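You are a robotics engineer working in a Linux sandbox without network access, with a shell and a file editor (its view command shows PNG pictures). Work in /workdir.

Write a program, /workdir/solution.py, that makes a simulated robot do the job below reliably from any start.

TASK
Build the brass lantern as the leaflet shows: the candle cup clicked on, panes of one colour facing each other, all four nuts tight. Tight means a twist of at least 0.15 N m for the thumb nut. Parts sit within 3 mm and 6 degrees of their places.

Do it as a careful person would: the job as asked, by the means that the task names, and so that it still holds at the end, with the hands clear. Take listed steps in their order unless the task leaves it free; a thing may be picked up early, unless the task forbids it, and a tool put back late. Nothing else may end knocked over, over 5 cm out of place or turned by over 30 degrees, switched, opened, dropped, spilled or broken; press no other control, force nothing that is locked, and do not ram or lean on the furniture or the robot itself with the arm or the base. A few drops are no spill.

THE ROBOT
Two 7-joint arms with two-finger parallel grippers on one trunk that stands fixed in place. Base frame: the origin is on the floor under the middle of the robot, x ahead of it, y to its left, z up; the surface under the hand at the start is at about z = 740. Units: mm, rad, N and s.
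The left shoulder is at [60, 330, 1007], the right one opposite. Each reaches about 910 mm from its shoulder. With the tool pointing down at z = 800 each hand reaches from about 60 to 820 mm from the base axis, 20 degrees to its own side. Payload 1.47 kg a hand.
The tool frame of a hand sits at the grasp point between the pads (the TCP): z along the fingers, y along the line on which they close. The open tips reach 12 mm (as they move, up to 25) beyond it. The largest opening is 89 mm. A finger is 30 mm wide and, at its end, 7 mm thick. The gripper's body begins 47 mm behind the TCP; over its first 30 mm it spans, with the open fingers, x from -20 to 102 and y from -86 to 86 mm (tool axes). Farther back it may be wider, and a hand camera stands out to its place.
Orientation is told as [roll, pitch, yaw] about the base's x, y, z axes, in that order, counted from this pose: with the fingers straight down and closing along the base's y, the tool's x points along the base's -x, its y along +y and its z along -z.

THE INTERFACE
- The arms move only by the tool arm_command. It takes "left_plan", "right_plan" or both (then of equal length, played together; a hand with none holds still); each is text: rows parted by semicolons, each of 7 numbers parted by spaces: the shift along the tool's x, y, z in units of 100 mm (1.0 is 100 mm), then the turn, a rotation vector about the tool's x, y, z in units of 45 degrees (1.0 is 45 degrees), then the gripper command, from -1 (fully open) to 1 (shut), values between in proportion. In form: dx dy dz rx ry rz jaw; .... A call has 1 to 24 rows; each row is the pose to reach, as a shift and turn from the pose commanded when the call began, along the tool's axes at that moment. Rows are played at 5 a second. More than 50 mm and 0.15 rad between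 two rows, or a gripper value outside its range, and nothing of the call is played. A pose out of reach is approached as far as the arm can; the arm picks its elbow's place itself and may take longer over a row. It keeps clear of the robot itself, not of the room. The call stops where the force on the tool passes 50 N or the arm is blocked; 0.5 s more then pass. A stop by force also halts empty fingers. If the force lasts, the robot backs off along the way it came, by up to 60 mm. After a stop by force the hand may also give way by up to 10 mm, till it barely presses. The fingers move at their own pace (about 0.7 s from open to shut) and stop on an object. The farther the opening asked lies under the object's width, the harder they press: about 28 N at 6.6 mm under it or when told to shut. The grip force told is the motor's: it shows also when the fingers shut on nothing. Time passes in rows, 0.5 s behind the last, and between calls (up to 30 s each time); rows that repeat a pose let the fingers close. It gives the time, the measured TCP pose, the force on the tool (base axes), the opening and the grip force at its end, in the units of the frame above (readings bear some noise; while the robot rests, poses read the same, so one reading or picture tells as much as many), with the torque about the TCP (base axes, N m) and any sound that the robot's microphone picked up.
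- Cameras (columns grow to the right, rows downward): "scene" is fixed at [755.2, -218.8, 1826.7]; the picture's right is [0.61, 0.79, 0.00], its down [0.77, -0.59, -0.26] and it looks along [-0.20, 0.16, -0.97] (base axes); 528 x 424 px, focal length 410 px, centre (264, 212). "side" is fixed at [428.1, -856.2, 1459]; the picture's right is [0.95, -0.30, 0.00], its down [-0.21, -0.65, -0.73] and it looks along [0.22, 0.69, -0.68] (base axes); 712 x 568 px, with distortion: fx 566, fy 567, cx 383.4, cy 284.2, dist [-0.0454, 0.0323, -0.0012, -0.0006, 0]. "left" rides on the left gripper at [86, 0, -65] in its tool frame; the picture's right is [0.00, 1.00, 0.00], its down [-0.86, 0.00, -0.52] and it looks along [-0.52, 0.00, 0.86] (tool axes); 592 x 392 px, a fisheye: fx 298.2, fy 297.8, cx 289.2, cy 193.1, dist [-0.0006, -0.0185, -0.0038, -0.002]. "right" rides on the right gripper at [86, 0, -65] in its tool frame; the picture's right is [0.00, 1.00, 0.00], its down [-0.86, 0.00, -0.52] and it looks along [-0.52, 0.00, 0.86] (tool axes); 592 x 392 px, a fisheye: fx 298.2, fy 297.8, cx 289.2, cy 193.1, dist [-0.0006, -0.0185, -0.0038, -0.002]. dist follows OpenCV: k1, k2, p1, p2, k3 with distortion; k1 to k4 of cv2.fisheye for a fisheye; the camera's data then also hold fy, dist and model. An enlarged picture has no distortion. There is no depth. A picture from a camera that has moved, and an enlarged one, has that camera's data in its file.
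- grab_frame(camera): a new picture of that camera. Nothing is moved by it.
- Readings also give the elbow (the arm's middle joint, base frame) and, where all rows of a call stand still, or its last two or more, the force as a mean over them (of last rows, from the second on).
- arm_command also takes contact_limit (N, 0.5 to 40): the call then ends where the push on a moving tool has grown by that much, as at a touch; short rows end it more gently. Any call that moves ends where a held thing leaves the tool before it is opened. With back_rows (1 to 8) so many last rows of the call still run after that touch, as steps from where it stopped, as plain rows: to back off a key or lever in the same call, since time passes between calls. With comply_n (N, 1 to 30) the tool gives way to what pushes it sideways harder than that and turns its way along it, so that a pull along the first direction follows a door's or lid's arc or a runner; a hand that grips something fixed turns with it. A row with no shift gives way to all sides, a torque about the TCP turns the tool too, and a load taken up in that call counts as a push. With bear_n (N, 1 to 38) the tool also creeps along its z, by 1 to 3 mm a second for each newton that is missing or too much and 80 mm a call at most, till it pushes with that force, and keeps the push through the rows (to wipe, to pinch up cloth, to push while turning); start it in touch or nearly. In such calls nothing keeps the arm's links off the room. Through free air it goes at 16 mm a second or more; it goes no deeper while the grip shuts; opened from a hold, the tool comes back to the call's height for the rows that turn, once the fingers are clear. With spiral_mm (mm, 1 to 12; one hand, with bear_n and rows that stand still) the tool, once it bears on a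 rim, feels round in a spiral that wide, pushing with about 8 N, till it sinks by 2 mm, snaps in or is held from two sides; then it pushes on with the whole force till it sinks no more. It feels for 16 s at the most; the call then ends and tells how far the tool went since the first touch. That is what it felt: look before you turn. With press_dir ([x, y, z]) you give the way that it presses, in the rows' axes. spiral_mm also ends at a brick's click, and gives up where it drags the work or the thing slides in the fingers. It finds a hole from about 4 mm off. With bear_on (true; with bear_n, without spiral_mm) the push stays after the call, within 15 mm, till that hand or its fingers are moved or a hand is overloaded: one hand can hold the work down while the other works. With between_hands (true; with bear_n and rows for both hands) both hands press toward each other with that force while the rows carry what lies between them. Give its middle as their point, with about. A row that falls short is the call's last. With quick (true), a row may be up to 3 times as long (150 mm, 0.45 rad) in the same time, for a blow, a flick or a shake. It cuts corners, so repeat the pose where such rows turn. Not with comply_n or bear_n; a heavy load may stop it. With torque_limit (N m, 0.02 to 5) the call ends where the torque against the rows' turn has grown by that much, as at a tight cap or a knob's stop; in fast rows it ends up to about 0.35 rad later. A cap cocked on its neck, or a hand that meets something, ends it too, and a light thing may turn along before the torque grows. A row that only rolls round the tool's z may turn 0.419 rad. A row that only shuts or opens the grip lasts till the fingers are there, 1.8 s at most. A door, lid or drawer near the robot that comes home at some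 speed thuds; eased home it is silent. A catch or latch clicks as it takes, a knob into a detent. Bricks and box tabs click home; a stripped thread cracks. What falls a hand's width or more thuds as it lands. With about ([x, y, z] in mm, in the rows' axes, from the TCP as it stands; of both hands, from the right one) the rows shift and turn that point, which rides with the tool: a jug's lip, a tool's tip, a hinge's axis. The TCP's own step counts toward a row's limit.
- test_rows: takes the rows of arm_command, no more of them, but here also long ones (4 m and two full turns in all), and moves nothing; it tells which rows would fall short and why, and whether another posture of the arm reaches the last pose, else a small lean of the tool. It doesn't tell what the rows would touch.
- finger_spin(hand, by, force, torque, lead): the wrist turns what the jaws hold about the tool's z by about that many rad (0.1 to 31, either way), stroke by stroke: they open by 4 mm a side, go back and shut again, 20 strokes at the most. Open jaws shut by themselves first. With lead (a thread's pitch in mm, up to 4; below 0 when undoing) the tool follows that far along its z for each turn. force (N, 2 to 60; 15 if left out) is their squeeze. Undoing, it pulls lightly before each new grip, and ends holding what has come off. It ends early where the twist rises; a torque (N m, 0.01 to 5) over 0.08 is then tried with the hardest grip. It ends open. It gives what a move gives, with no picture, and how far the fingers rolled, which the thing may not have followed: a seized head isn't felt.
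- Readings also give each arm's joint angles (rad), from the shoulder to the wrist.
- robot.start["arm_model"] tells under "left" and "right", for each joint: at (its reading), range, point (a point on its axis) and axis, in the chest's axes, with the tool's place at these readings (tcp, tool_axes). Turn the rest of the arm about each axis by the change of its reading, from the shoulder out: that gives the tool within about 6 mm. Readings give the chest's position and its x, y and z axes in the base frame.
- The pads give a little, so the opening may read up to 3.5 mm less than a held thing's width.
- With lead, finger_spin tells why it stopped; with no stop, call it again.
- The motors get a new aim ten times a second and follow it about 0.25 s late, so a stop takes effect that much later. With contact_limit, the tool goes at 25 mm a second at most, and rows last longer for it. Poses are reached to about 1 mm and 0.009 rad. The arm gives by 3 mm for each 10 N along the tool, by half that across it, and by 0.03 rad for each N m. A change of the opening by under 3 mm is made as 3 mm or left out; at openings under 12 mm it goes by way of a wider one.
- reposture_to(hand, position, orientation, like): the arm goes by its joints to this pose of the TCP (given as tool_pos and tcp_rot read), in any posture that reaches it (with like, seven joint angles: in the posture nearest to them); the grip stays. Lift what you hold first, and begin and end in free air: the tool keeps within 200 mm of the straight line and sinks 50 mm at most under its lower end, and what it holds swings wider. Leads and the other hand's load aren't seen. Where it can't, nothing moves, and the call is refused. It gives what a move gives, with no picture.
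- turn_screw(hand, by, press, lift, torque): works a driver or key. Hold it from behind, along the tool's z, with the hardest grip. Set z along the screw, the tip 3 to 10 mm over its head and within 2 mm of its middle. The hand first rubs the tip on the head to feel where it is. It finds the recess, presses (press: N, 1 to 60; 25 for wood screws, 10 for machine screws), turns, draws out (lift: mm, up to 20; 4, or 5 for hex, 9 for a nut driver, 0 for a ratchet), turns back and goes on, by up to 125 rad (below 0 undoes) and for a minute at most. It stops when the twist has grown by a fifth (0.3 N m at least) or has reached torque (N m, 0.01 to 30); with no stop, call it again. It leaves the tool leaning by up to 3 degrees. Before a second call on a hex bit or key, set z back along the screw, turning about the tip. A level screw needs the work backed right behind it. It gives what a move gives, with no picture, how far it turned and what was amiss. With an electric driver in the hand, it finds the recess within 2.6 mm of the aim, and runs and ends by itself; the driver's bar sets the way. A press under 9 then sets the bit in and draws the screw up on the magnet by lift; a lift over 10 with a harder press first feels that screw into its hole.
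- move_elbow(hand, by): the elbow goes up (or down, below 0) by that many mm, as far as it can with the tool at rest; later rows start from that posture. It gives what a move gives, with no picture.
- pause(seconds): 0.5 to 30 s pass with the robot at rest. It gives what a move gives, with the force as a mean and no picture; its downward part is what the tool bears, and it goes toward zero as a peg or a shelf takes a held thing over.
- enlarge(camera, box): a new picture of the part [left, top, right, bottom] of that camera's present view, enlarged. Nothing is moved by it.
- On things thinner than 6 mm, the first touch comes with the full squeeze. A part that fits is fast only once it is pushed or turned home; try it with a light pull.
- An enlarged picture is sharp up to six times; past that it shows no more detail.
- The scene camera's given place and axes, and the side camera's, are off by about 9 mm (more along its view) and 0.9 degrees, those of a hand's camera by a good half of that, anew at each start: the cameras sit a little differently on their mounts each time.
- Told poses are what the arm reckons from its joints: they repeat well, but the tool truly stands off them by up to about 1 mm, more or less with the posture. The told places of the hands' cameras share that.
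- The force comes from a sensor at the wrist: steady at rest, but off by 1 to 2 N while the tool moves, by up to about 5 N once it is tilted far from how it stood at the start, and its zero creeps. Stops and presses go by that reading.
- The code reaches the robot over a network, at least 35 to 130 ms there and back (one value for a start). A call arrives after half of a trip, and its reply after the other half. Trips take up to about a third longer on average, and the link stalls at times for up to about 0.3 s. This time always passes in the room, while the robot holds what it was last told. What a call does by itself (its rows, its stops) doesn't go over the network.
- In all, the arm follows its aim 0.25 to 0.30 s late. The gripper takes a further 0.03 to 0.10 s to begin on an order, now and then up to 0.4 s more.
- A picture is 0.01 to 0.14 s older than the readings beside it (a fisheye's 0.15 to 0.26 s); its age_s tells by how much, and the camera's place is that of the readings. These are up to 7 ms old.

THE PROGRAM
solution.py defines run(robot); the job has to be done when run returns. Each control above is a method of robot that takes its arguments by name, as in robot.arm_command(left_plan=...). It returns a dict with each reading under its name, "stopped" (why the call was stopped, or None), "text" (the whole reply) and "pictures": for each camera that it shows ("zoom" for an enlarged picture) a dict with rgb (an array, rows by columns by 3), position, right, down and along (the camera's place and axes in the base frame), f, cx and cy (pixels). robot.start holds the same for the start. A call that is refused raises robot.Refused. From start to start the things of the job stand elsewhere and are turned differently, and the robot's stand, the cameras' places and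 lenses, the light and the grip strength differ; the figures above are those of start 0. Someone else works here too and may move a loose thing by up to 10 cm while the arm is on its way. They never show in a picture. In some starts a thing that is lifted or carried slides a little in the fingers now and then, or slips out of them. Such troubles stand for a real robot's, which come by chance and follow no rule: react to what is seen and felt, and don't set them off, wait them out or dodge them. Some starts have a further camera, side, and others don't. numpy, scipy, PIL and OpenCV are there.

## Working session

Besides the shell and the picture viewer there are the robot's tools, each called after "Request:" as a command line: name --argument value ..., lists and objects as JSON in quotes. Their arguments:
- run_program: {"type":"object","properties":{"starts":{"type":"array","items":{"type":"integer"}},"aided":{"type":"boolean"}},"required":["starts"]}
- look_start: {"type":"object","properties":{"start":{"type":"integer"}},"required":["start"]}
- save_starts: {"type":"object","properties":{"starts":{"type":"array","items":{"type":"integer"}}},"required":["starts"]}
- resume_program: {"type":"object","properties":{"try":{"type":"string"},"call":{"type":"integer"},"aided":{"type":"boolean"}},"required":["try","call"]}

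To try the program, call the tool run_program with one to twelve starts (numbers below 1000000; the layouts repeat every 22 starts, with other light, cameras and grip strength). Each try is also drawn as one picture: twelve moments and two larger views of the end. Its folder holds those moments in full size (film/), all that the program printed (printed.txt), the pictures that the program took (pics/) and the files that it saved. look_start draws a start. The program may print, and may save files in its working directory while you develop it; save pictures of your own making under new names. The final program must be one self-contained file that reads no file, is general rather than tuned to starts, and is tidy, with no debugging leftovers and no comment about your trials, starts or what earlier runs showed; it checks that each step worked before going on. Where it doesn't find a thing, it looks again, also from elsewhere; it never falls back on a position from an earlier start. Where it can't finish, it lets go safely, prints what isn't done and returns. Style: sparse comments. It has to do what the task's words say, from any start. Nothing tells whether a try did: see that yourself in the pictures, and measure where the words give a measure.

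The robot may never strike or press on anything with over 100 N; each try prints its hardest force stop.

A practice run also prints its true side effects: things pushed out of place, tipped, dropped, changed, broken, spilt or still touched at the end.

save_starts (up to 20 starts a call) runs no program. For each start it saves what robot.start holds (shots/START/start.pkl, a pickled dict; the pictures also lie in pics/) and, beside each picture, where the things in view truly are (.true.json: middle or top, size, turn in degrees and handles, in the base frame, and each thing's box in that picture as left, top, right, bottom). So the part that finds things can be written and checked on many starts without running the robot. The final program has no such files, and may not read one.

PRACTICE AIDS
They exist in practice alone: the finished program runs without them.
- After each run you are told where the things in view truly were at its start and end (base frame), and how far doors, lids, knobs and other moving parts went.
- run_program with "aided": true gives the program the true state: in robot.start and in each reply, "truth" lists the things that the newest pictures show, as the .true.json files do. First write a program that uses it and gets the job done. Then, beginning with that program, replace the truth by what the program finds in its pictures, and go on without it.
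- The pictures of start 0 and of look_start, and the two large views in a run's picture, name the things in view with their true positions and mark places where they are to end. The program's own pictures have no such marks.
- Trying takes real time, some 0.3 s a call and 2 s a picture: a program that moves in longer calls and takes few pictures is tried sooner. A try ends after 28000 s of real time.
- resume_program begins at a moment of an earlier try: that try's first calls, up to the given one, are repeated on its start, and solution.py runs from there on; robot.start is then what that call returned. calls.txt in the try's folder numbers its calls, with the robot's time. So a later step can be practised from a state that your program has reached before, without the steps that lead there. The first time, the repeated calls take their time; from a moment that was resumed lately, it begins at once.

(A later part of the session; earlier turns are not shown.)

```bash
cd /workdir; cat src/a_base.py src/b_shape.py src/c_parts.py
```

```text
"""Builds the brass lantern: cup, candle, posts, pierced panels, panes, roof, thumb nuts."""
from collections import namedtuple
from contextlib import suppress
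from copy import copy
from functools import lru_cache
from itertools import product

import cv2
import numpy as np
from numpy.linalg import inv, norm
from scipy.optimize import least_squares
from scipy.spatial import ConvexHull, cKDTree
from scipy.spatial.transform import Rotation

TABLE = 740.0
BOARD = 749.0
X, Y, Z = np.eye(3)
DEG = np.pi / 180
RANDOM = np.random.default_rng(0)


# ---------------------------------------------------------------- geometry

def rot(vector):
    return Rotation.from_rotvec(vector).as_matrix()


def rotvec(R):
    return Rotation.from_matrix(R[:3, :3]).as_rotvec()


def frame(p=(0, 0, 0), R=np.eye(3)):
    T = np.eye(4)
    T[:3, :3], T[:3, 3] = R, p
    return T


def shift(x=0.0, y=0.0, z=0.0):
    return frame((x, y, z))


def turn(axis, angle):
    return frame(R=rot(axis * angle))


def apply(T, points):
    return np.asarray(points, float) @ T[:3, :3].T + T[:3, 3]


def unit(v):
    return v / (norm(v, axis=-1, keepdims=True) + 1e-12)


def dot(a, b):
    return (a * b).sum(-1)


def wrap(angle, period=2 * np.pi):
    return (angle + period / 2) % period - period / 2


def heading(v):
    return np.arctan2(v[1], v[0])


def upright(T, height=0.0):
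    """The pose without its tilt, taken out about the point at that height."""
    return frame(apply(T, height * Z) - height * Z) @ turn(Z, heading(T[:3, 0]))


def between(a, b):
    """The shortest rotation vector that takes direction a to direction b."""
    axis = np.cross(a, b)
    return unit(axis) * np.arctan2(norm(axis), a @ b)


# ---------------------------------------------------------------- shapes

class Shape:
    """Convex solids for hiding and clearance, and points on edges for fitting to pictures."""

    def __init__(self, spacing=1.5):
        self.spacing = spacing
        self.solids, self.rows = [], []

    def line(self, a, b, left, right=None, smooth=False):
        a, b = np.asarray(a, float), np.asarray(b, float)
        count = int(norm(b - a) / self.spacing + 0.8)
        for t in (np.arange(count) + 0.5) / count:
            self.rows.append([*(a + (b - a) * t), *unit(b - a), *left, *(left if right is None else right), smooth])

    def loop(self, points, normal):
        for a, b in zip(points, np.roll(points, -1, 0)):
            self.line(a, b, normal)

    def stack(self, levels, edges=True):
        """A solid through a pile of polygons, each counter-clockwise seen from the next."""
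        levels = np.asarray(levels, float)
        axis = unit(np.cross(levels[0, 1] - levels[0, 0], levels[0, 2] - levels[0, 1]))
        along = np.roll(levels, -1, 1) - levels
        faces = unit(np.cross(along[:-1], levels[1:] - levels[:-1]))
        count = levels.shape[1]
        for low, high, sides in zip(levels, levels[1:], faces):
            if (high[0] - low[0]) @ axis > 0.01:
                step = max(1, count // 16)
                normals = np.vstack([sides[::step], -axis, axis])
                corners = np.vstack([low[::step], high[::step]])
                self.solids.append((normals, (np.vstack([low, high]) @ normals.T).max(0), corners))
        if edges:
            caps = np.concatenate([np.tile(-axis, (1, count, 1)), faces, np.tile(axis, (1, count, 1))])
            for i, level in enumerate(levels):
                for j in range(count):
                    under, over = caps[i, j], caps[i + 1, j]
                    self.line(level[j], level[j] + along[i, j], under, over, under @ over > 0.9)
                    if i < len(faces):
                        beside = faces[i, j - 1]
                        self.line(level[j], levels[i + 1, j], beside, over, beside @ over > 0.8)
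        return self

    def lathe(self, profile, sides=32, at=(0, 0), edges=True):
        return self.stack([polygon(r, z, sides, at) for r, z in profile], edges)

    def box(self, low, high, edges=False):
        (a, b, c), (d, e, f) = np.minimum(low, high), np.maximum(low, high)
        return self.stack([[(a, b, z), (d, b, z), (d, e, z), (a, e, z)] for z in (c, f)], edges)

    def done(self):
        rows = np.array(self.rows, float).reshape(-1, 13)
        self.points, self.tangents, self.left, self.right = (rows[:, i:i + 3] for i in (0, 3, 6, 9))
        self.smooth = rows[:, 12] > 0
        self.corners = np.vstack([solid[2] for solid in self.solids])
        halves = np.vstack([(c + np.roll(c, k, 0)) / 2 for _, _, c in self.solids for k in (1, len(c) // 2)])
        self.hull = np.vstack([self.corners, halves, self.points[::4]])
        self.middle = (self.corners.min(0) + self.corners.max(0)) / 2
        self.radius = norm(self.corners - self.middle, axis=1).max()
        return self

    def hides(self, eye, points):
        hidden = np.zeros(len(points), bool)
        for normals, offsets, _ in self.solids:
            gap = offsets - 0.15 - normals @ eye
            rate = (points - eye) @ normals.T
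            with np.errstate(divide="ignore", invalid="ignore"):
                t = gap / rate
            enter = np.where(rate < 0, t, 0).max(1)
            hidden |= np.maximum(enter, 0) < np.minimum(np.where(rate > 0, t, 1).min(1), 1)
        return hidden

    def distance(self, points):
        return np.min([(points @ normals.T - offsets).max(1) for normals, offsets, _ in self.solids], 0)


def polygon(r, z, sides=32, at=(0, 0)):
    angles = (np.arange(sides) + 0.5) * 2 * np.pi / sides
    r = r / np.cos(np.pi / sides) if sides == 4 else r
    return np.c_[at[0] + r * np.cos(angles), at[1] + r * np.sin(angles), np.full(sides, z)]


RODS = np.array([(50, 50), (50, -50), (-50, 50), (-50, -50)], float)
RING, PEGS = (-85, 72), list(product((5, 75), (67, 133)))
HOLDERS = [(x, y) for x in (-99, -33, 33, 99) for y in (-60, 60)]
FLOOR_Z, POST_TOP_Z, ROOF_TOP_Z, ROD_TOP_Z = 24.0, 134.0, 137.0, 152.0


def foot_shape():
    shape = Shape(2).lathe([(69.9, 3.2), (69.9, 9.2)], 4).lathe([(68.1, 12.1), (63, FLOOR_Z)], 4)
    shape.box((-60, -60, 0), (60, 60, 12))
    for at in RODS:
        shape.lathe([(3, FLOOR_Z), (3, 131.8)], 4, at).lathe([(3, 131.8), (3, 150.4), (2, ROD_TOP_Z)], 16, at)
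    return shape.lathe([(4, FLOOR_Z), (4, 31.8), (2.8, 33)], 16).done()


def cup_shape():
    shape = Shape().lathe([(19, 0), (19, 10)]).lathe([(13.5, 10), (13.5, 27)])
    shape.loop(polygon(11.9, 27), Z)
    return shape.done()


def post_shape():
    shape = Shape().lathe([(9, 0), (9, 110)], 4, edges=False)
    for quarter in range(4):
        R = rot(Z * quarter * np.pi / 2)
        shape.line(R @ [9, 9, 0], R @ [9, 9, 110], R @ X, R @ Y)
        for side in (1, -1):
            shape.line(R @ [9, 2 * side, 5], R @ [9, 2 * side, 105], R @ X)
        for z, out in ((0, -Z), (110, Z)):
            shape.line(R @ [5.5, -3.75, z], R @ [5.5, 3.75, z], out)
            shape.line(R @ [4.45, -4.45, z], R @ [4.45, 4.45, z], out)
            for side in (1, -1):
                mouth = R @ [9, 3.75 * side, z]
                shape.line(mouth, R @ [9, 9 * side, z], R @ X, out)
                shape.line(mouth, R @ [9, 2 * side, z] - 5 * out, R @ X)
                shape.line(mouth, R @ [5.5, 3.75 * side, z], out)
    return shape.done()


def sheet_shape(height, pierced):
    outline = [(-42.5, 0), (42.5, 0), (44, 5), (44, height - 5),
               (42.5, height), (-42.5, height), (-44, height - 5), (-44, 5)]
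    shape = Shape(2).stack([[(x, y, z) for x, z in outline] for y in (1.5, -1.5)])
    for x in np.arange(-28, 29, 14) if pierced else ():
        for y in (1.5, -1.5):
            shape.loop(np.array([(x - 4.5, y, 18), (x, y, 8), (x + 4.5, y, 18), (x, y, 28)]), unit(y * Y))
    return shape.done()


def roof_shape():
    shape = Shape(2).lathe([(64, 0), (64, 3)], 4)
    for at in RODS:
        shape.loop(polygon(4, 3, 16, at), Z)
    shape.lathe([(34, 3), (33.5, 20), (30, 30), (23, 38), (11, 45)], 16, edges=False)
    return shape.lathe([(12, 45), (12, 67.3), (6, 72), (0.5, 74)]).done()


def nut_shape():
    shape = Shape().lathe([(7.4, 0), (7.4, 12)]).lathe([(12.4, 12), (12.4, 24)]).lathe([(11, 24), (1, 33)])
    shape.loop(polygon(3.8, 0, 16), -Z)
    return shape.done()


def board_shape():
    shape = Shape(3).box((-125, -160, 0), (125, 160, 9), edges=True).lathe([(14.5, 9), (14.5, 22)], 16, RING)
    shape.loop(polygon(11, 22, 16, RING), Z)
    for at in PEGS:
        shape.lathe([(3, 9), (3, 45)], 4, at, edges=False)
    return shape.done()


def rack_shape():
    shape = Shape(4).box((-125, -125, 0), (125, 125, 9), edges=True)
    for x, y in HOLDERS:
        shape.box((x - 6, y - 49, 9), (x + 6, y + 49, 23), edges=True)
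    return shape.done()


SHAPES = {
    "foot": foot_shape(), "cup": cup_shape(), "post": post_shape(), "roof": roof_shape(),
    "candle": Shape().lathe([(8.5, 0), (10.5, 2), (10.5, 58), (8.5, 60)]).done(),
    "panel": sheet_shape(36, True), "pane": sheet_shape(72, False),
    "nut": nut_shape(), "board": board_shape(), "rack": rack_shape(),
}


def merged(items):
    """One shape out of several (shape, pose) pairs."""
    whole = Shape()
    whole.rows = np.vstack([np.c_[apply(T, s.points), np.hstack([v @ T[:3, :3].T for v in (s.tangents, s.left, s.right)]),
                                  s.smooth] for s, T in items])
    for shape, T in items:
        for normals, offsets, corners in shape.solids:
            turned = normals @ T[:3, :3].T
            whole.solids.append((turned, offsets + turned @ T[:3, 3], apply(T, corners)))
    return whole.done()


def tip_depth(opening):
    """How far the fingertips reach beyond the TCP."""
    return np.sqrt(55 ** 2 - (opening / 2 - 9) ** 2) - 29.9


@lru_cache(maxsize=None)
def gripper_shape(opening):
    shape, tip, y = Shape(), tip_depth(opening), opening / 2
    for side in (1, -1):
        shape.box((-15, side * y, tip - 38), (15, side * (y + 7), tip))
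        shape.box((-9, side * y, tip - 38), (9, side * (y + 13), tip - 9))
        link = [(y + 1, tip - 37), (y + 16, tip - 38), (51 + 0.8 * y, tip - 60 - 0.4 * y),
                (51 + 0.8 * y, tip - 74 - 0.3 * y), (45, -92), (min(y + 1, 22), -47)]
        shape.stack([[(x, side * v, z) for v, z in link[::-side]] for x in (16, -16)], edges=False)
    shape.stack([[(-x, -51, z), (x, -51, z), (x, 51, z), (-x, 51, z)] for x, z in ((38, -155), (24, -47))], edges=False)
    shape.lathe([(95, -300), (95, -215), (48, -190), (48, -155)], 8, edges=False)
    for half, outline in ((15, [(72, -78), (97, -64), (108, -88), (88, -102)]),
                          (6, [(32, -114), (78, -86), (84, -96), (32, -128)])):
        shape.stack([[(x, v, z) for x, z in outline] for v in (-half, half)], edges=False)
    return shape.done()


@lru_cache(maxsize=None)
def finger_shape(opening):
    """What of the gripper can hide things from its own camera."""
    shape = Shape()
    shape.solids = gripper_shape(opening).solids[:7]
    return shape.done()


def finger_outline():
    """The edges of the wide open fingers that their camera sees against the room."""
    shape, y = Shape(0.7).box((-1, -1, -1), (1, 1, 1)), 44.42
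    for side in (1, -1):
        for line in (((15, y + 6.9, 2), (15, y + 6.9, 8)), ((15, y + 2, 9.7), (15, y + 5.5, 9.7)),
                     ((-10, y, 10.5), (10, y, 10.5)), ((-15.1, y, -20), (-15.1, y, 7))):
            shape.line(*np.array(line) * [1, side, 1], X)
    shape.done().radius = 50
    return shape
```

```bash
cd /workdir; cat src/d_fit.py src/e_hand.py
```

```text
# ---------------------------------------------------------------- pictures

LENS_TILT = 31.2 * DEG
LENS = frame((86, 0, -65), np.array([[0, 1, 0], [-np.cos(LENS_TILT), 0, -np.sin(LENS_TILT)],
                                     [-np.sin(LENS_TILT), 0, np.cos(LENS_TILT)]]).T)


class View:
    """A hand camera's picture; mount is the camera's true place relative to its told one."""

    def __init__(self, picture, mount, opening=89.0, table=None):
        self.rgb = np.ascontiguousarray(picture["rgb"])
        self.focal = np.array([picture["f"], picture.get("fy", picture["f"])])
        self.centre = np.array([picture["cx"], picture["cy"]]) - 0.5
        self.dist = picture["dist"] if picture.get("model") == "fisheye" else None
        u, _, vt = np.linalg.svd(np.array([picture["right"], picture["down"], picture["along"]]).T)
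        self.told = frame(picture["position"], u @ vt)
        self.tool = self.told @ inv(LENS)
        self.pose = self.told @ mount
        self.table, self.fingers = table, [(finger_shape(round(opening)), self.tool)]
        self.maps = {}

    @property
    def eye(self):
        return self.pose[:3, 3]

    def bend(self, angle):
        return 1 + angle ** 2 * np.polyval(self.dist[::-1], angle ** 2)

    def project(self, points):
        v = (points - self.eye) @ self.pose[:3, :3]
        if self.dist is None:
            return v[..., :2] / np.maximum(v[..., 2:], 1e-3) * self.focal + self.centre
        r = np.hypot(v[..., :1], v[..., 1:2]) + 1e-9
        angle = np.minimum(np.arctan2(r, v[..., 2:]), 1.4)
        return v[..., :2] / r * angle * self.bend(angle) * self.focal + self.centre

    def rays(self, pixels):
        """Directions in the camera's axes."""
        x = (pixels - self.centre) / self.focal
        if self.dist is None:
            return unit(np.c_[x, np.ones(len(x))])
        angle = r = norm(x, axis=1, keepdims=True)
        for _ in range(10):
            angle = r / self.bend(angle)
        return np.c_[unit(x) * np.sin(angle), np.cos(angle)]

    def inside(self, pixels, margin=3):
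        within = ((pixels > margin) & (pixels < np.array(self.rgb.shape[1::-1]) - 1 - margin)).all(-1)
        return within if self.dist is None else within & (norm(pixels - self.centre, axis=-1) < 0.97 * self.focal[0])

    def image(self, level):
        if level not in self.maps:
            self.maps[level] = (cv2.pyrDown(self.image(level - 1)) if level
                                else cv2.GaussianBlur(self.rgb.astype(np.float32), (0, 0), 0.7))
        return self.maps[level]

    def grain(self, level):
        """Edge direction per pixel, as a doubled angle whose length saturates with contrast."""
        if ("grain", level) not in self.maps:
            gx, gy = (cv2.Sobel(self.image(level), cv2.CV_32F, *d, scale=1 / 8) for d in ((1, 0), (0, 1)))
            xx, xy, yy = (gx * gx).sum(2), (gx * gy).sum(2), (gy * gy).sum(2)
            field = np.dstack([xx - yy, 2 * xy]) / (xx + yy + 60)[..., None]
            self.maps["grain", level] = cv2.GaussianBlur(field, (0, 0), 0.6)
        return self.maps["grain", level]


def lookup(image, pixels):
    flat = pixels.astype(np.float32).reshape(len(pixels), -1, 2)
    values = cv2.remap(image, flat, None, cv2.INTER_LINEAR, borderMode=cv2.BORDER_REPLICATE)
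    return values.reshape(pixels.shape[:-1] + image.shape[2:])


class Edges:
    """The edge points of a shape that a view shows, and how they move when the shape does."""

    def __init__(self, view, shape, pose, others=(), most=400):
        self.view = view
        eye = apply(inv(pose), view.eye)
        sight = eye - shape.points
        left, right = (sight * shape.left).sum(1) > 0, (sight * shape.right).sum(1) > 0
        index = np.flatnonzero(np.where(shape.smooth, left ^ right, left | right))
        points = apply(pose, shape.points[index])
        pixels = view.project(points)
        step = view.project(points + 0.1 * shape.tangents[index] @ pose[:3, :3].T) - pixels
        keep = np.flatnonzero(view.inside(pixels))
        length = np.cumsum(norm(step[keep], axis=1))
        if len(keep):
            stride = max(length[-1] / most, np.percentile(np.diff(length, prepend=0), 80))
            keep = keep[np.diff(length // stride, prepend=-1) > 0]
        keep = keep[~shape.hides(eye, shape.points[index[keep]])]
        self.whole = len(keep)
        ray = apply(pose, shape.middle) - view.eye
        for other, where in [*view.fingers, *others]:
            offset = apply(where, other.middle) - view.eye
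            if len(keep) and norm(np.cross(offset, unit(ray))) < other.radius + shape.radius:
                back = inv(where)
                keep = keep[~other.hides(apply(back, view.eye), apply(back, points[keep]))]
        self.index, self.points, self.pixels = index[keep], points[keep], pixels[keep]
        self.along = unit(step[keep])
        self.across = self.along[:, ::-1] * [1, -1]
        self.rate = np.stack([view.project(self.points + 0.1 * a) - self.pixels for a in (X, Y, Z)], 2) / 0.1
        self.scale = np.median(norm(self.rate, axis=(1, 2))) / 2 ** 0.5 if len(keep) else 1.0

    def motion(self, pivot):
        """Pixel shift per step along, and per turn about, the axes of the pivot frame."""
        swing = np.cross((self.points - pivot[:3, 3])[:, None], self.rate)
        return np.concatenate([self.rate @ pivot[:3, :3], swing @ pivot[:3, :3]], 2)

    def level(self, blur):
        return int(np.clip(np.round(np.log2(blur * self.scale)), 0, 4))

    def agreement(self, blur, pixels=None):
        level = self.level(blur)
        field = lookup(self.view.grain(level), (self.pixels[None] if pixels is None else pixels) / 2 ** level)
        nx, ny = self.across.T
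        return field[..., 0] * (nx * nx - ny * ny) + field[..., 1] * (2 * nx * ny)

    def offsets(self, reach):
        """Signed pixel distances to the likeliest edge across each point, and a trust in each."""
        level = self.level(reach / 4)
        size = 2 ** level
        reach = max(reach * self.scale / size, 1.5)
        steps = np.arange(-np.ceil(reach) - 2, np.ceil(reach) + 2.1, 0.5)
        grid = (self.pixels[:, None, None] / size + steps[:, None, None] * self.across[:, None, None]
                + np.array([-1.5, 0, 1.5])[:, None] * self.along[:, None, None])
        profile = lookup(self.view.image(level), grid).mean(2)
        slope = norm(profile[:, 2:] - profile[:, :-2], axis=2)
        before, middle, after = slope[:, :-2], slope[:, 1:-1], slope[:, 2:]
        steps = steps[2:-2]
        trust = middle ** 2 / (middle ** 2 + 36) * ((middle >= before) & (middle > after))
        merit = trust * middle ** 0.25 * np.exp(-(steps / reach) ** 2)
        best = np.arange(len(merit)), merit.argmax(1)
        fine = 0.25 * (after[best] - before[best]) / np.maximum(2 * middle[best] - before[best] - after[best], 1e-6)
        return (steps[best[1]] + np.clip(fine, -0.5, 0.5)) * size, trust[best]


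class Fit:
    """Fits a shape's pose to views. spread: the prior's deviations along and about the pivot's axes."""

    def __init__(self, shape, pose, views, others, spread, pivot=None):
        self.shape, self.views, self.others = shape, views, others
        self.spread = np.array(spread, float) * [1, 1, 1, DEG, DEG, DEG]
        self.pivot = frame(apply(pose, shape.middle)) if pivot is None else pivot
        self.first, self.step = pose, np.zeros(6)
        self.score = 0.0

    @property
    def pose(self):
        return self.pivot @ frame(self.step[:3], rot(self.step[3:])) @ inv(self.pivot) @ self.first

    def edges(self, most):
        found = [Edges(view, self.shape, self.pose, self.others, most) for view in self.views]
        pivot = self.pivot @ shift(*self.step[:3])
        return [(e, e.motion(pivot)) for e in found if len(e.index) > 5]

    def search(self, blur, count=1200):
        """Random search over the prior's range, narrowing round the best few."""
        edges = self.edges(160)
        if not edges:
            return self
        width = np.minimum(2.5 * self.spread, 1e3)
        fine = np.minimum(self.spread, blur * np.r_[1, 1, 1, [1.5 / self.shape.radius] * 3])
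        tries = RANDOM.uniform(-1, 1, (count, 6)) * width - self.step
        tries[0] = 0
        for blur, width in ((blur, fine), (blur / 2, fine / 2), (blur / 3, fine / 4), (blur / 4, fine)):
            score = sum(e.agreement(blur, e.pixels + (m @ tries.T).transpose(2, 0, 1)).sum(1) for e, m in edges)
            score /= sum(len(e.index) for e, _ in edges)
            score -= 0.003 * (((self.step + tries) / (self.spread + 1e-9)) ** 2).sum(1)
            best = tries[np.argsort(-score)[:12]]
            tries = np.vstack([best, np.repeat(best, 24, 0) + RANDOM.normal(size=(288, 6)) * width])
        self.step, self.score = self.step + best[0], score.max()
        return self

    def refine(self, reaches=(1.5, 1.0, 0.6, 0.4)):
        for reach in reaches:
            rows, misses, trusts = [], [], []
            for e, motion in self.edges(500):
                offset, trust = e.offsets(reach)
                noise = 0.4 + 0.25 * reach * e.scale
                rows.append((e.across[:, :, None] * motion).sum(1) * self.spread / noise)
                misses.append(offset / noise)
                trusts.append(trust)
            if not rows:
                self.score = 0.0
                return self
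            rows, misses, trusts = np.vstack(rows), np.concatenate(misses), np.concatenate(trusts)
            now, change = self.step / (self.spread + 1e-12), np.zeros(6)
            for _ in range(6):
                weight = 0.25 * trusts / (1 + (misses - rows @ change) ** 2 / 2) ** 2
                normal = rows.T @ (rows * weight[:, None]) + np.eye(6)
                change = np.linalg.solve(normal, rows.T @ (weight * misses) - now)
            self.step = self.step + change * self.spread
            self.doubt = np.sqrt(np.diag(inv(normal))) * self.spread
        edges = [e for e, _ in self.edges(500)]
        enough = max(sum(len(e.index) for e in edges), 0.4 * sum(e.whole for e in edges), 30)
        self.score = sum(e.agreement(0.3).sum() for e in edges) / enough
        return self


# ---------------------------------------------------------------- hands

DOWN = np.diag([1.0, -1.0, -1.0])
WIDEST = 88.9


def tool_pose(p, swing, lean=(0, 0, 0)):
    """Fingers down and the camera towards the heading swing, then leant by a level rotation vector."""
    return frame(p, rot(lean) @ rot(Z * swing) @ DOWN)


def swing_and_lean(T, near):
    lean = between(-Z, T[:3, 2])
    return near + wrap(heading(rot(-lean) @ T[:3, 0]) - near), lean


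class Mishap(Exception):
    """Something that a new look and another try may put right; part is a thing whose place is in doubt."""

    def __init__(self, text, part=None):
        super().__init__(text)
        self.part = part


class NoWay(Mishap):
    """No grasp takes the part from where it is to where it is wanted."""


class Hand:
    def __init__(self, robot, name, readings):
        self.robot, self.name, self.readings = robot, name, readings
        self.side = 1 if name == "left" else -1
        self.shoulder = np.array(readings["chest position"]) + robot.start["arm_model"][name]["point"][0]
        self.lens = robot.start["pictures"][name]
        self.mount, self.table = np.eye(4), None
        self.width, self.load, self.grasp = WIDEST, None, None
        self.aim, self.role = self.pose, "working"

    def call(self, control, **arguments):
        reply = getattr(self.robot, control)(**arguments)
        self.readings.update(reply)
        return reply

    def read(self, what):
        return np.array(self.readings[f"{self.name}_{what}"], float)

    @property
    def pose(self):
        R = Rotation.from_euler("xyz", self.read("tcp_rot")).as_matrix() @ np.diag([-1.0, 1, -1])
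        return frame(self.read("tool_pos"), R)

    @property
    def opening(self):
        return float(self.read("opening"))

    @property
    def in_hand(self):
        return inv(self.grasp.pose)

    @property
    def twisted(self):
        forearm, bend = self.read("joint angles")[4:6]
        return abs(forearm) > 1.8 or bend < -0.3

    def bearing(self, T):
        return heading(T[:3, 3] - self.shoulder)

    def posture(self, T):
        """With the elbow up: the reach to spare in mm, the wrist's bend and roll, and the forearm's twist."""
        z = T[..., :3, 2]
        forearm = flange = T[..., :3, 3] - 247 * z - self.shoulder
        for _ in range(3):
            out = unit(forearm - dot(forearm, z)[..., None] * z)
            wrist = flange - 76 * out
            reach, way = norm(wrist, axis=-1, keepdims=True), unit(wrist)
            drop = np.arccos(np.minimum((351 ** 2 + reach ** 2 - 298 ** 2) / (702 * reach), 1)) + 12.75 * DEG
            forearm = np.cos(drop) * way - np.sin(drop) * unit(Z - way * way[..., 2:])
        roll = np.arctan2(dot(out, T[..., :3, 1]), dot(out, T[..., :3, 0]))
        bend = dot(forearm, z)
        twist = dot(unit(z - bend[..., None] * forearm), unit(forearm * forearm[..., 2:] - Z))
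        return 649 - reach[..., 0], np.arccos(np.clip(bend, -1, 1)), roll, np.arccos(np.clip(twist, -1, 1))

    def strain(self, T):
        """How awkward a pose is; infinite if the arm can't take it."""
        spare, bend, roll, twist = self.posture(T)
        lean = np.arccos(np.clip(-T[..., 2, 2], -1, 1))
        cost = (lean ** 2 + 0.3 * (np.maximum(40 - spare, 0) / 30) ** 2 + 2 * np.maximum(0.45 - bend, 0)
                + 0.02 * roll ** 2 + 0.3 * np.maximum(abs(roll) - 2, 0) + 0.5 * np.maximum(twist - 1.1, 0))
        possible = (spare > 5) & (abs(roll) < 2.55) & (abs(bend - 1.2) < 1) & (twist < 1.6) & (lean < 1.4)
        return np.where(possible, cost, np.inf)

    def within_reach(self, T):
        for _ in range(40):
            if self.posture(T)[0] > 8:
                break
            T = frame(5 * unit((self.shoulder - T[:3, 3]) * [1, 1, 0])) @ T
        return T

    def path(self, goals, stride, sweep, start=None):
        """Poses through the goals; the wrist never rolls across its end stop."""
        last = self.aim if start is None else start
        _, _, _, _, forearm, _, wrist = self.read("joint angles")
        roll = self.posture(last)[2] if start is not None or abs(forearm) > 1.2 else self.side * wrist
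        swing, lean = swing_and_lean(last, self.bearing(last) + roll)
        poses = []
        for goal in goals:
            to_swing, to_lean = swing_and_lean(goal, self.bearing(goal) + self.posture(goal)[2])
            way = goal[:3, 3] - last[:3, 3]
            count = int(1.25 * max(norm(way) / stride, (abs(to_swing - swing) + norm(to_lean - lean)) / sweep)) + 1
            for t in np.arange(1, count + 1) / count:
                t -= 0.25 * np.sin(2 * np.pi * t) / (2 * np.pi)
                poses.append(tool_pose(last[:3, 3] + way * t, swing + (to_swing - swing) * t, lean + (to_lean - lean) * t))
            last, swing, lean = goal, to_swing, to_lean
        return poses

    def rows(self, poses):
        steps = [inv(self.aim) @ T for T in poses]
        jaw = np.clip(1 - 2 * self.width / WIDEST, -1, 1)
        text = ";".join(" ".join(f"{v:.5f}" for v in (*s[:3, 3] / 100, *rotvec(s) / (np.pi / 4), jaw)) for s in steps)
        return {self.name + "_plan": text}

    def play(self, poses, **options):
        stopped = self.call("arm_command", **self.rows(poses), **options)["stopped"]
        miss = inv(poses[-1]) @ self.pose
        if not stopped and norm(miss[:3, 3]) + 100 * norm(rotvec(miss)) > 8 + norm(self.read("force")):
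            stopped = "fell short"
        self.aim = self.pose if stopped else poses[-1]
        return stopped

    def move(self, *goals, stride=45, sweep=0.14, still=1, **options):
        """Goes through the goals; tells why it was stopped, if it was."""
        poses = self.path(goals, stride, sweep)
        poses += poses[-1:] * still
        for part in np.array_split(np.array(poses), -(-len(poses) // 24)):
            stopped = self.play(part, **options)
            if stopped:
                return stopped
        return None

    def grip(self, width):
        self.width = width
        self.play([self.aim])
        return self.opening

    def act(self, control, **arguments):
        """A control that moves this hand by itself."""
        reply = self.call(control, hand=self.name, **arguments)
        self.aim = self.pose
        return reply

    def untwist(self):
        like = [*self.read("joint angles")[:4].tolist(), 0, 1.3, 0]
        R = tool_pose((0, 0, 0), self.bearing(self.aim))[:3, :3] @ np.diag([-1.0, 1, -1])
        self.act("reposture_to", position=self.aim[:3, 3].tolist(),
                 orientation=Rotation.from_matrix(R).as_euler("xyz").tolist(), like=like)

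    def outlook(self, T):
        """The view from a tool pose, for its geometry only."""
        right, down, along, position = (T @ LENS)[:3].T
        return View(dict(self.lens, position=position, right=right, down=down, along=along), self.mount)

    def picture(self, points=None, margin=8):
        """The camera's whole view, or an enlarged one of the given points."""
        if points is None:
            picture = self.call("grab_frame", camera=self.name)["pictures"][self.name]
        else:
            pixels = self.outlook(self.pose).project(np.asarray(points))
            size = np.array(self.lens["rgb"].shape[1::-1])
            low, high = np.clip(pixels.min(0) - margin, 0, size - 60), np.clip(pixels.max(0) + margin, 60, size)
            grow = np.maximum(60 - (high - low), 0) / 2
            box = [int(v) for v in (*np.maximum(low - grow, 0), *np.minimum(high + grow, size))]
            picture = self.call("enlarge", camera=self.name, box=box)["pictures"]["zoom"]
        return View(picture, self.mount, self.opening, self.table)


def calibrate(views):
    """The camera's mount, from the open fingers' outline and from features that the views have in common."""
    mean = copy(views[0])
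    mean.rgb = np.mean([view.rgb for view in views], 0).astype(np.uint8)
    mean.pose, mean.fingers, mean.maps = LENS, [], {}
    fingers = Fit(finger_outline(), np.eye(4), [mean], [], (6, 5, 7, 0.6, 0.6, 0.6), frame()).search(5, 4000).search(2).refine()
    seen, told = (inv(LENS) @ fingers.pose)[:3, 3], inv(LENS)[:3, 3]

    sift = cv2.SIFT_create(contrastThreshold=0.02, enable_precise_upscale=True)
    features, pairs = [], []
    for view in views:
        keys, looks = sift.detectAndCompute(cv2.cvtColor(view.rgb, cv2.COLOR_RGB2GRAY), None)
        features.append((np.array([key.pt for key in keys]), looks))
    for i, (pixels, looks) in enumerate(features):
        for j, (pixels2, looks2) in enumerate(features[:i]):
            matches = [(a.queryIdx, a.trainIdx) for a, b in cv2.BFMatcher().knnMatch(looks, looks2, k=2)
                       if a.distance < 0.8 * b.distance]
            a, b = np.array(matches, int).reshape(-1, 2).T
            moved = norm(pixels[a] - pixels2[b], axis=1) > 4
            pairs.append((i, j, views[i].rays(pixels[a[moved]]), views[j].rays(pixels2[b[moved]])))

    def misses(x):
        poses = [view.told @ frame(x[:3] + d[:3], rot(x[3:6] + d[3:])) for view, d in zip(views, x[6:].reshape(-1, 6))]
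        out = []
        for i, j, a, b in pairs:
            a, b, base = a @ poses[i][:3, :3].T, b @ poses[j][:3, :3].T, poses[j][:3, 3] - poses[i][:3, 3]
            one, two = np.cross(base, a), np.cross(base, b)
            out.append(300 * (one * b).sum(1) / np.sqrt((one ** 2 + two ** 2).sum(1)))
        return np.concatenate(out)

    def cost(x, noise):
        miss = misses(x) / noise
        held = (x[:3] + rot(x[3:6]) @ seen - told) / 0.2 * (fingers.score > 0.6)
        return np.r_[np.sign(miss) * np.sqrt(np.log1p(miss ** 2)), x / prior, held]

    prior = np.r_[5, 5, 5, 0.01, 0.01, 0.01, np.tile([0.5, 0.5, 0.5, 0.001, 0.001, 0.001], len(views))]
    x = np.zeros(len(prior))
    for noise in (5, 1.5, 0.6):
        x = least_squares(cost, x, x_scale=prior, args=(noise,), max_nfev=15).x
    mount = frame(x[:3], rot(x[3:6]))
    mean.pose = LENS @ mount
    fingers = Fit(finger_outline(), np.eye(4), [mean], [], (1, 1, 1, 0.05, 0.05, 0.05), frame()).search(1).refine()
    return inv(LENS) @ inv(fingers.pose) @ LENS @ mount if fingers.score > 0.6 else mount
```

```bash
cd /workdir; cat src/f_find.py src/g_plan.py
```

```text
# ---------------------------------------------------------------- finding things

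# How each kind can rest: (tilt, the turn about the vertical after which it looks the same), in degrees.
RESTS = {
    "foot": [(0, 90)], "lantern": [(0, 360)], "roof": [(0, 90)],
    "cup": [(0, 0), (180, 0), (90, 360)], "candle": [(0, 0), (90, 360)], "post": [(0, 90), (90, 180)],
    "panel": [(0, 180), (90, 180)], "pane": [(0, 180), (90, 180)], "nut": [(0, 0), (90, 360), (143.6, 360)],
}
ROUND, SHEETS, TRAYS = ("cup", "candle", "nut"), ("panel", "pane"), ("board", "rack")
WORK_AREA = np.array([(440, -720), (900, 580)], float)


class Part:
    def __init__(self, kind, colour, pose=np.eye(4), shape=None):
        self.kind, self.colour, self.pose, self.shape = kind, colour, pose, shape or SHAPES[kind]
        self.score, self.seat = 0.0, None

    def at(self, pose):
        return Part(self.kind, self.colour, pose, self.shape)

    @property
    def middle(self):
        return apply(self.pose, self.shape.middle)

    @property
    def corners(self):
        return apply(self.pose, self.shape.corners)

    @property
    def gripped(self):
        """The pose once the fingers have shut: a sheet that leans in its slot straightens."""
        return upright(self.pose, 7) if self.kind in SHEETS and self.pose[2, 2] > 0.985 else self.pose

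    def distance(self, points):
        return self.shape.distance(apply(inv(self.pose), points))

    def fit(self, views, others, spread, pivot=None):
        """A fit to the views; spread is along and about the pivot's axes, upright ones if none is given."""
        if pivot is None:
            pivot = frame(self.middle) @ turn(Z, heading(self.pose[:3, 0]))
        spread = np.array(spread, float)
        if self.kind in ROUND:
            spread[3:][abs(self.pose[:3, 2] @ pivot[:3, :3]) > 0.9] = 0
        hiding = [(part.shape, part.pose) for part in others if part is not self]
        return Fit(self.shape, self.pose, views, hiding, spread, pivot)


def resting(part, tilt, yaw):
    """The pose that has the part's middle over the origin and its lowest point at height 0."""
    T = turn(Z, yaw * DEG) @ turn(X, tilt * DEG) @ shift(*-part.shape.middle)
    return shift(z=-apply(T, part.shape.corners)[:, 2].min()) @ T


def rests(part):
    if part.kind in TRAYS:
        return [resting(part, 0, yaw) for yaw in range(-20, 21, 2)]
    step = min(400 / part.shape.radius, 24)
    return [resting(part, tilt, yaw) for tilt, period in RESTS[part.kind] for yaw in np.arange(0, period or 1, step)]


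def table_colour(views):
    grid = np.mgrid[500:820:8, -600:500:8, TABLE:TABLE + 1].reshape(3, -1).T
    pixels = [view.project(grid) for view in views]
    seen = np.vstack([lookup(view.image(0), p[view.inside(p)]) for view, p in zip(views, pixels)])
    seen = seen[np.argsort((seen[:, 0] + 8) / (seen[:, 1] + 8))]
    return np.median(seen[len(seen) // 20:len(seen) // 3], 0)


def colours(rgb, table):
    """Which pixels have which colour, judged against the table's own."""
    r, g, b = np.moveaxis(np.log((rgb + 8) / (table + 8)), -1, 0)
    warm, red = r - b, r - g
    return {
        "brass": (warm > 1.08) & (red < 0.27 + 0.22 * warm) & (red > 0.12 + 0.17 * warm),
        "orange": (warm > 0.8) & (red > 0.3 + 0.21 * warm) & (r > -0.05),
        "dark": (warm > 0.5) & (red > 0.2 + 0.27 * warm) & (r < -0.1),
        "white": (warm > 0.25) & (warm < 0.68) & (red < 0.08 + 0.5 * warm) & (r > 0.1),
        "blue": (warm < 0.55) & (red > 0.09 + 0.5 * warm),
        "wood": (warm > 0.68) & (warm < 1.08) & (red < 0.2 + 0.3 * warm),
        "table": (abs(warm) < 0.17) & (abs(red - 0.5 * warm) < 0.07),
    }


class Survey:
    """For each point of a grid over the table, the share of the views that show each colour there."""
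    STEP, RISE = 3, 6

    def __init__(self, views, area):
        self.views = views
        (x0, y0), (x1, y1) = area
        self.grid = np.moveaxis(np.mgrid[x0:x1:self.STEP, y0:y1:self.STEP], 0, -1)
        self.layers, self.labels = {}, []
        for view in views:
            masks = colours(view.image(0), view.table)
            self.names = list(masks)
            label = np.select(list(masks.values()), range(2, len(masks) + 2), 1).astype(np.uint8)
            label[~view.inside(np.moveaxis(np.indices(label.shape)[::-1], 0, -1))] = 0
            for _, _, corners in view.fingers[0][0].solids:
                outline = cv2.convexHull(view.project(apply(view.tool, corners)).astype(np.int32))
                cv2.fillConvexPoly(label, outline, 0)
            self.labels.append(label)

    def level(self, z):
        return max(round((z - TABLE - 2) / self.RISE), 0)

    def share(self, colour, level):
        if level not in self.layers:
            points = np.dstack([self.grid, np.full(self.grid.shape[:2], TABLE + 2 + level * self.RISE)])
            seen = np.array([cv2.remap(label, view.project(points).astype(np.float32), None, cv2.INTER_NEAREST)
                             for view, label in zip(self.views, self.labels)])
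            count = np.float32(0.7) + (seen > 0).sum(0, np.float32)
            self.layers[level] = {name: (seen == i + 2).sum(0, np.float32) / count for i, name in enumerate(self.names)}
        return self.layers[level][colour]

    def covered(self, parts, margin):
        """The cells of the grid that lie under or near the parts."""
        mask = np.zeros(self.grid.shape[:2], np.uint8)
        for part in parts:
            mask |= self.cells(part.corners)
        return cv2.distanceTransform(1 - mask, cv2.DIST_L2, 5) <= margin / self.STEP

    def table_outline(self):
        """The corners of the table, as far as the views show it."""
        top = cv2.morphologyEx((self.share("table", 0) > 0.5).astype(np.uint8), cv2.MORPH_OPEN, np.ones((5, 5), np.uint8))
        return cv2.convexHull(self.grid[top > 0].astype(np.float32))[:, 0]

    def cells(self, outline):
        mask = np.zeros(self.grid.shape[:2], np.uint8)
        cells = np.round((outline[:, :2] - self.grid[0, 0]) / self.STEP).astype(np.int32)
        return cv2.fillConvexPoly(mask, cv2.convexHull(cells[:, ::-1].copy()), 1)

    def table_top(self, outline, parts):
        """Places on the table, and how far each is from its edge and from things that are no part of the job."""
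        top = (self.share("table", 0) > 0.3) | self.covered(parts, 30)
        top = cv2.morphologyEx(top.astype(np.uint8), cv2.MORPH_CLOSE, np.ones((9, 9), np.uint8))
        margins = cv2.distanceTransform(np.pad(top * self.cells(outline), 1), cv2.DIST_L2, 5)[1:-1:2, 1:-1:2] * self.STEP
        places = self.grid[::2, ::2][margins > 0]
        return np.c_[places, np.full(len(places), TABLE)], margins[margins > 0]

    def match(self, shape, shares, pose):
        """How well the colour fills the part's outline, and stops there, at each place of the grid."""
        points = apply(pose, shape.points[np.linspace(0, len(shape.points) - 1, 61).astype(int)])
        outward = points - apply(pose, shape.middle)
        total = 0
        for weight, probes in ((1, points - 2.5 * unit(outward)), (-0.7, points + 7 * unit(outward * [1, 1, 0]))):
            for probe in probes:
                cells = -np.round(probe[:2] / self.STEP).astype(int)
                total = total + weight * np.roll(shares(self.level(probe[2])), cells, (0, 1))
        return total / len(points)

    def find(self, sample, count, known, outline):
        """Up to so many parts like the sample that are not among the known ones, the surest first."""
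        poses = [shift(z=TABLE if sample.kind in TRAYS else TABLE + 5) @ pose for pose in rests(sample)]
        free = ~self.covered([part for part in known if part.colour == sample.colour], 5)
        shares = lru_cache(lambda level: self.share(sample.colour, level) * free)
        matches = np.array([self.match(sample.shape, shares, pose) for pose in poses])
        best = matches.max(0) * free * self.cells(outline) * np.interp(self.grid[..., 0], (810, 920), (1, 0.4))
        found = []
        for _ in range(count + 12):
            cell = np.unravel_index(best.argmax(), best.shape)
            if best[cell] < 0.06 or sum(part.score > 0.38 + 0.5 * best[cell] for part in found) >= count:
                break
            near = norm(self.grid - self.grid[cell], axis=2)
            scores, places = matches[:, near < 10], self.grid[near < 10]
            guesses = [sample.at(shift(*places[scores[i].argmax()]) @ poses[i])
                       for i in np.argsort(-scores.max(1))[:12 if sample.kind in ROUND else 4]]
            part = self.confirm(guesses, known + found)
            if part:
                part.score += 0.5 * best[cell]
                found.append(part)
                best[self.covered([part], 6)] = 0
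            best[near < 18] = 0
        return sorted(found, key=lambda part: -part.score)[:count]

    def showing(self, point, within=np.inf):
        """The nearest views that have the point in them."""
        views = [view for view in self.views if view.inside(view.project(point), 15) and norm(view.eye - point) < within]
        return sorted(views, key=lambda view: norm(view.eye - point))[:5]

    def confirm(self, guesses, known):
        guesses = [guess for guess in guesses if not any(overlap(guess, part) for part in known)]
        if not guesses:
            return None
        part = likeliest(guesses, self.showing(guesses[0].middle), known, (2.5, 1.5, 1))
        return part if part.score > 0.25 else None


def ground(points, known):
    """The height of the table, or of the board or rack on it, under each point."""
    level = np.array(points) * [1, 1, 0] + [0, 0, TABLE + 4]
    height = np.full(len(level), TABLE)
    for tray in known:
        if tray.kind in TRAYS:
            size = tray.shape.corners.max(0)[:2]
            height[(abs(apply(inv(tray.pose), level)[:, :2]) < size).all(1)] = BOARD
    return height


def likeliest(guesses, views, known, reaches):
    """Sets each guess on the ground and fits it; one that lies across an edge may lean."""
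    fits = []
    for guess in guesses:
        heights = ground(guess.corners, known) if guess.kind not in TRAYS else np.array([TABLE])
        guess.pose = shift(z=heights.mean() - guess.corners[:, 2].min()) @ guess.pose
        across = np.ptp(heights) > 0
        lean = 220 / guess.shape.radius if across else 2.5 if guess.kind in SHEETS else 1
        turned = min(200 / guess.shape.radius, 8)
        fits.append(guess.fit(views, known, (3, 3, 3 if across else 1, lean, lean, turned)).search(reaches[0], 400))
    parts = []
    for fit in sorted(fits, key=lambda fit: -fit.score)[:4]:
        part = guesses[0].at(fit.refine(reaches).pose)
        if part.kind in TRAYS:
            part.pose = shift(*part.pose[:2, 3], TABLE) @ turn(Z, heading(part.pose[:3, 0]))
        sunk = (ground(part.corners, known) - part.corners[:, 2]).max() if part.kind not in TRAYS else 0
        part.score = (fit.score - 0.03 * max(abs(sunk) - 2.5, 0)) * (not any(overlap(part, other) for other in known))
        parts.append(part)
    return max(parts, key=lambda part: part.score)


def overlap(a, b):
    if b.kind == "board" and a.kind in ("nut", "cup"):
        return norm(apply(inv(b.pose), a.middle)[:2] - RING) < 16
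    if norm(a.middle - b.middle) > a.shape.radius + b.shape.radius or (a.kind in TRAYS) != (b.kind in TRAYS):
        return False
    points = a.middle + 0.7 * (apply(a.pose, a.shape.points[::5]) - a.middle)
    return (b.distance(points) < 1).mean() > 0.15


STOCK = [("board", "wood", 1), ("rack", "wood", 1), ("foot", "brass", 1), ("roof", "brass", 1), ("post", "dark", 4),
         ("candle", "white", 1), ("pane", "blue", 2), ("pane", "orange", 2), ("cup", "brass", 1),
         ("panel", "brass", 4), ("nut", "brass", 4)]


# ---------------------------------------------------------------- planning

# A way to grip a part: the place between the fingers, with z towards the wrist and y the closing direction; the
# width there; the turns about z and y; how far the fingertips reach past the place, and stand aside of it; a cost.
Hold = namedtuple("Hold", "place width step pitches reaches asides cost")
Grasp = namedtuple("Grasp", "pose width opening")
ANY = (*range(-160, 161, 10), -5, 5)
ON_END = turn(X, np.pi / 2)
HOLDS = {
    "cup": [Hold(shift(z=19), 27, 15, ANY, (7, 4), (0, 7, -7), 0)],
    "candle": [Hold(shift(z=46), 21, 15, ANY, (12, 7, 3), (0, 7, -7), 0)],
    "post": [Hold(shift(z=96), 18, 90, ANY, (14, 7, 2), (0, 7, -7), 0)],
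    "panel": [Hold(shift(z=27), 3, 180, ANY, (9, 3), (0, 7, -7), 0)],
    "pane": [Hold(shift(z=60), 3, 180, ANY, (12, 6), (0, 7, -7), 0)],
    "roof": [Hold(shift(z=58), 24, 15, (0, 5, -5, 10, -10, 20, -20), (9,), (0,), 0)],
    "nut": [Hold(shift(z=18), 24.8, 15, ANY, (9, 6, 3), (0, 3.5, -3.5, 7, -7), 0),
            Hold(shift(z=16.5) @ ON_END, 33, 180, range(0, 360, 10), (7, 4), (0, 7, -7), 1)],
}


@lru_cache(maxsize=None)
def grasps(kind):
    """Tool poses in the part's own frame, with the widths, openings and costs that go with them."""
    poses, facts = [], []
    for hold in HOLDS[kind]:
        arounds = np.array([hold.place @ tool_pose((0, 0, 0), angle * DEG) for angle in range(0, 360, hold.step)])
        for pitch, reach, aside in product(hold.pitches, hold.reaches, hold.asides):
            if abs(pitch) >= 30 or not aside or hold.cost:
                turned = arounds @ turn(Y, pitch * DEG) @ shift(aside, 0, reach - tip_depth(hold.width))
                for room in (16, 8):
                    cost = hold.cost + 0.03 * (hold.reaches[0] - reach) + 0.015 * abs(aside) + 0.25 * (room < 10)
                    poses.append(turned)
                    facts += [(hold.width, round(max(hold.width + room, 13)), cost)] * len(turned)
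    return np.vstack(poses), *np.array(facts).T


def alike(kind, pose):
    """The poses in which the part is just as well placed."""
    step = 15 if kind in ROUND else 180 if kind in SHEETS else 90
    return [pose @ turn(Z, angle * DEG) for angle in range(0, 360, step)]


def clearance(shape, pose, parts):
    """Roughly the gap between a shape and the parts; the ground may come a little nearer."""
    points = apply(pose, shape.hull)
    gap = points[:, 2].min() - TABLE + 1.5
    for part in parts:
        near = points[norm(points - part.middle, axis=1) < part.shape.radius + 30]
        if len(near) and near[:, 2].min() < part.corners[:, 2].max() + 40:
            theirs = apply(inv(pose) @ part.pose, part.shape.hull)
            gap = min(gap, min(part.distance(near).min(), shape.distance(theirs).min()) + 1.5 * (part.kind in TRAYS))
    return gap


def lowest(poses, widths):
    """The height of the gripper's lowest point at each pose."""
    heights = np.zeros(poses.shape[:-2])
    for width in np.unique(widths):
        corners = gripper_shape(round(width)).corners
        rows = poses[..., widths == width, 2, :]
        heights[..., widths == width] = (rows[..., :3] @ corners[ConvexHull(corners).vertices].T).min(-1) + rows[..., 3]
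    return heights


def plan(hand, part, targets, rises, parts, allowed=None, extra=0.0, tries=0):
    """The easiest (cost, grasp, target) that takes the part to one of the targets, or None.

    rises: the heights over the target at which the hand has to be able to hold it. extra: each target's own cost.
    After failed tries it asks for more room and adds a random cost, so as to go another way."""
    held, others, targets = hand.load is part, [other for other in parts if other is not part], np.array(targets)
    poses, widths, openings, costs = (np.array([v]) for v in (*hand.grasp, 0.0)) if held else grasps(part.kind)
    picks = part.gripped @ poses
    usable = allowed(poses) if allowed else np.ones(len(poses), bool)
    if not held:
        usable &= (abs(picks[:, 2, 1]) < 0.45) & (lowest(picks, widths) > ground(part.corners, parts).min() + 1)
        costs = costs + np.maximum.reduce([hand.strain(T) for T in (picks, picks @ shift(z=-HOVER), shift(z=LIFT) @ picks)])
    index = np.flatnonzero(usable & np.isfinite(costs))
    places = targets[:, None] @ poses[index]
    possible = (abs(places[..., 2, 1]) < 0.2) & (places[..., 2, 2] < -0.15)
    possible &= lowest(places, widths[index]) > ground(targets[:, :3, 3], parts)[:, None] + 1
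    totals = np.full(possible.shape, np.inf)
    totals[possible] = np.maximum.reduce([hand.strain(shift(z=rise) @ places[possible]) for rise in (0, *rises)])
    totals += costs[index] + np.reshape(extra, (-1, 1)) + 0.15 * tries * RANDOM.random(len(index))

    @lru_cache(maxsize=None)
    def room_to_pick(i):
        if held:
            return 10
        room = clearance(gripper_shape(round(openings[i])), picks[i], parts)
        return min(room, clearance(gripper_shape(round(openings[i])), picks[i] @ shift(z=-25), parts)) if room > 2.5 else 0

    @lru_cache(maxsize=None)
    def hidden(i):
        eye = (picks[i] @ shift(z=-HOVER) @ LENS)[:3, 3]
        points = apply(part.pose, part.shape.points[::len(part.shape.points) // 40])
        return np.any([other.shape.hides(*(apply(inv(other.pose), p) for p in (eye, points))) for other in others
                       if norm(other.middle - part.middle) < 200] + [np.zeros(len(points))], 0).mean()

    best, checks = None, 0
    for flat in np.argsort(totals, axis=None):
        k, j = np.unravel_index(flat, totals.shape)
        i = index[j]
        if not totals[k, j] < (best[0] if best else np.inf) or checks + room_to_pick.cache_info().currsize > 900:
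            break
        room, shape = room_to_pick(i), gripper_shape(round(openings[i]))
        for rise in (0, 25):
            if room >= 2.5:
                room, checks = min(room, clearance(shape, shift(z=rise) @ places[k, j], others)), checks + 1
        if room >= 2.5:
            cost = totals[k, j] + 0.1 * (1 + tries) * max(5 - room, 0) + 1.5 * max(hidden(i) - 0.3, 0) * (not held)
            if not best or cost < best[0]:
                best = cost, Grasp(poses[i], widths[i], round(openings[i])), targets[k]
    return best


def viewpoint(at, swing, raised, distance=320):
    """The tool pose whose camera looks at a place on the table."""
    T = tool_pose((0, 0, 0), swing * DEG) @ turn(Y, raised * DEG)
    camera = T @ LENS
    return frame(np.array([*at[:2], TABLE]) - distance * camera[:3, 2] - camera[:3, 3], T[:3, :3])


def lookouts(hand, foot):
    """Tool poses on the hand's own side from which its camera sees the lantern and what is held over it."""
    scene = apply(foot, [(x, y, z) for x, y in 1.3 * RODS for z in (0, 230)])
    found = []
    for around, roll, aside, up in product(range(70, 121, 10), range(-90, 91, 15), (-25, 0, 25), (0, 12)):
        back = rot(Z * hand.side * around * DEG) @ rot(-Y * 36 * DEG)
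        camera = frame(foot[:3, 3] + 130 * Z + 420 * back[:, 0], back @ np.array([Y, -Z, -X]).T)
        T = camera @ turn(Z, roll * DEG) @ turn(Y, aside * DEG) @ turn(X, -up * DEG) @ inv(LENS)
        view = hand.outlook(T)
        pixels = view.project(scene)
        if view.inside(pixels, 5).all() and pixels[:, 1].max() < 280 and norm((T - foot)[:2, 3]) > 260:
            found.append(T)
    return np.array(found)


HOVER, LIFT = 55, 35
VIEWPOINTS = {
    "right": [((640, -300), -100, 10), ((660, -480), -20, 22), ((690, -330), 0, 35), ((640, -380), 90, 10),
              ((660, -140), 30, 28), ((650, -30), -60, 15)],
    "left": [((640, 280), 100, 10), ((660, 380), 10, 22), ((690, 250), 0, 35), ((640, 280), -90, 10),
             ((660, 60), -30, 28)],
}
```

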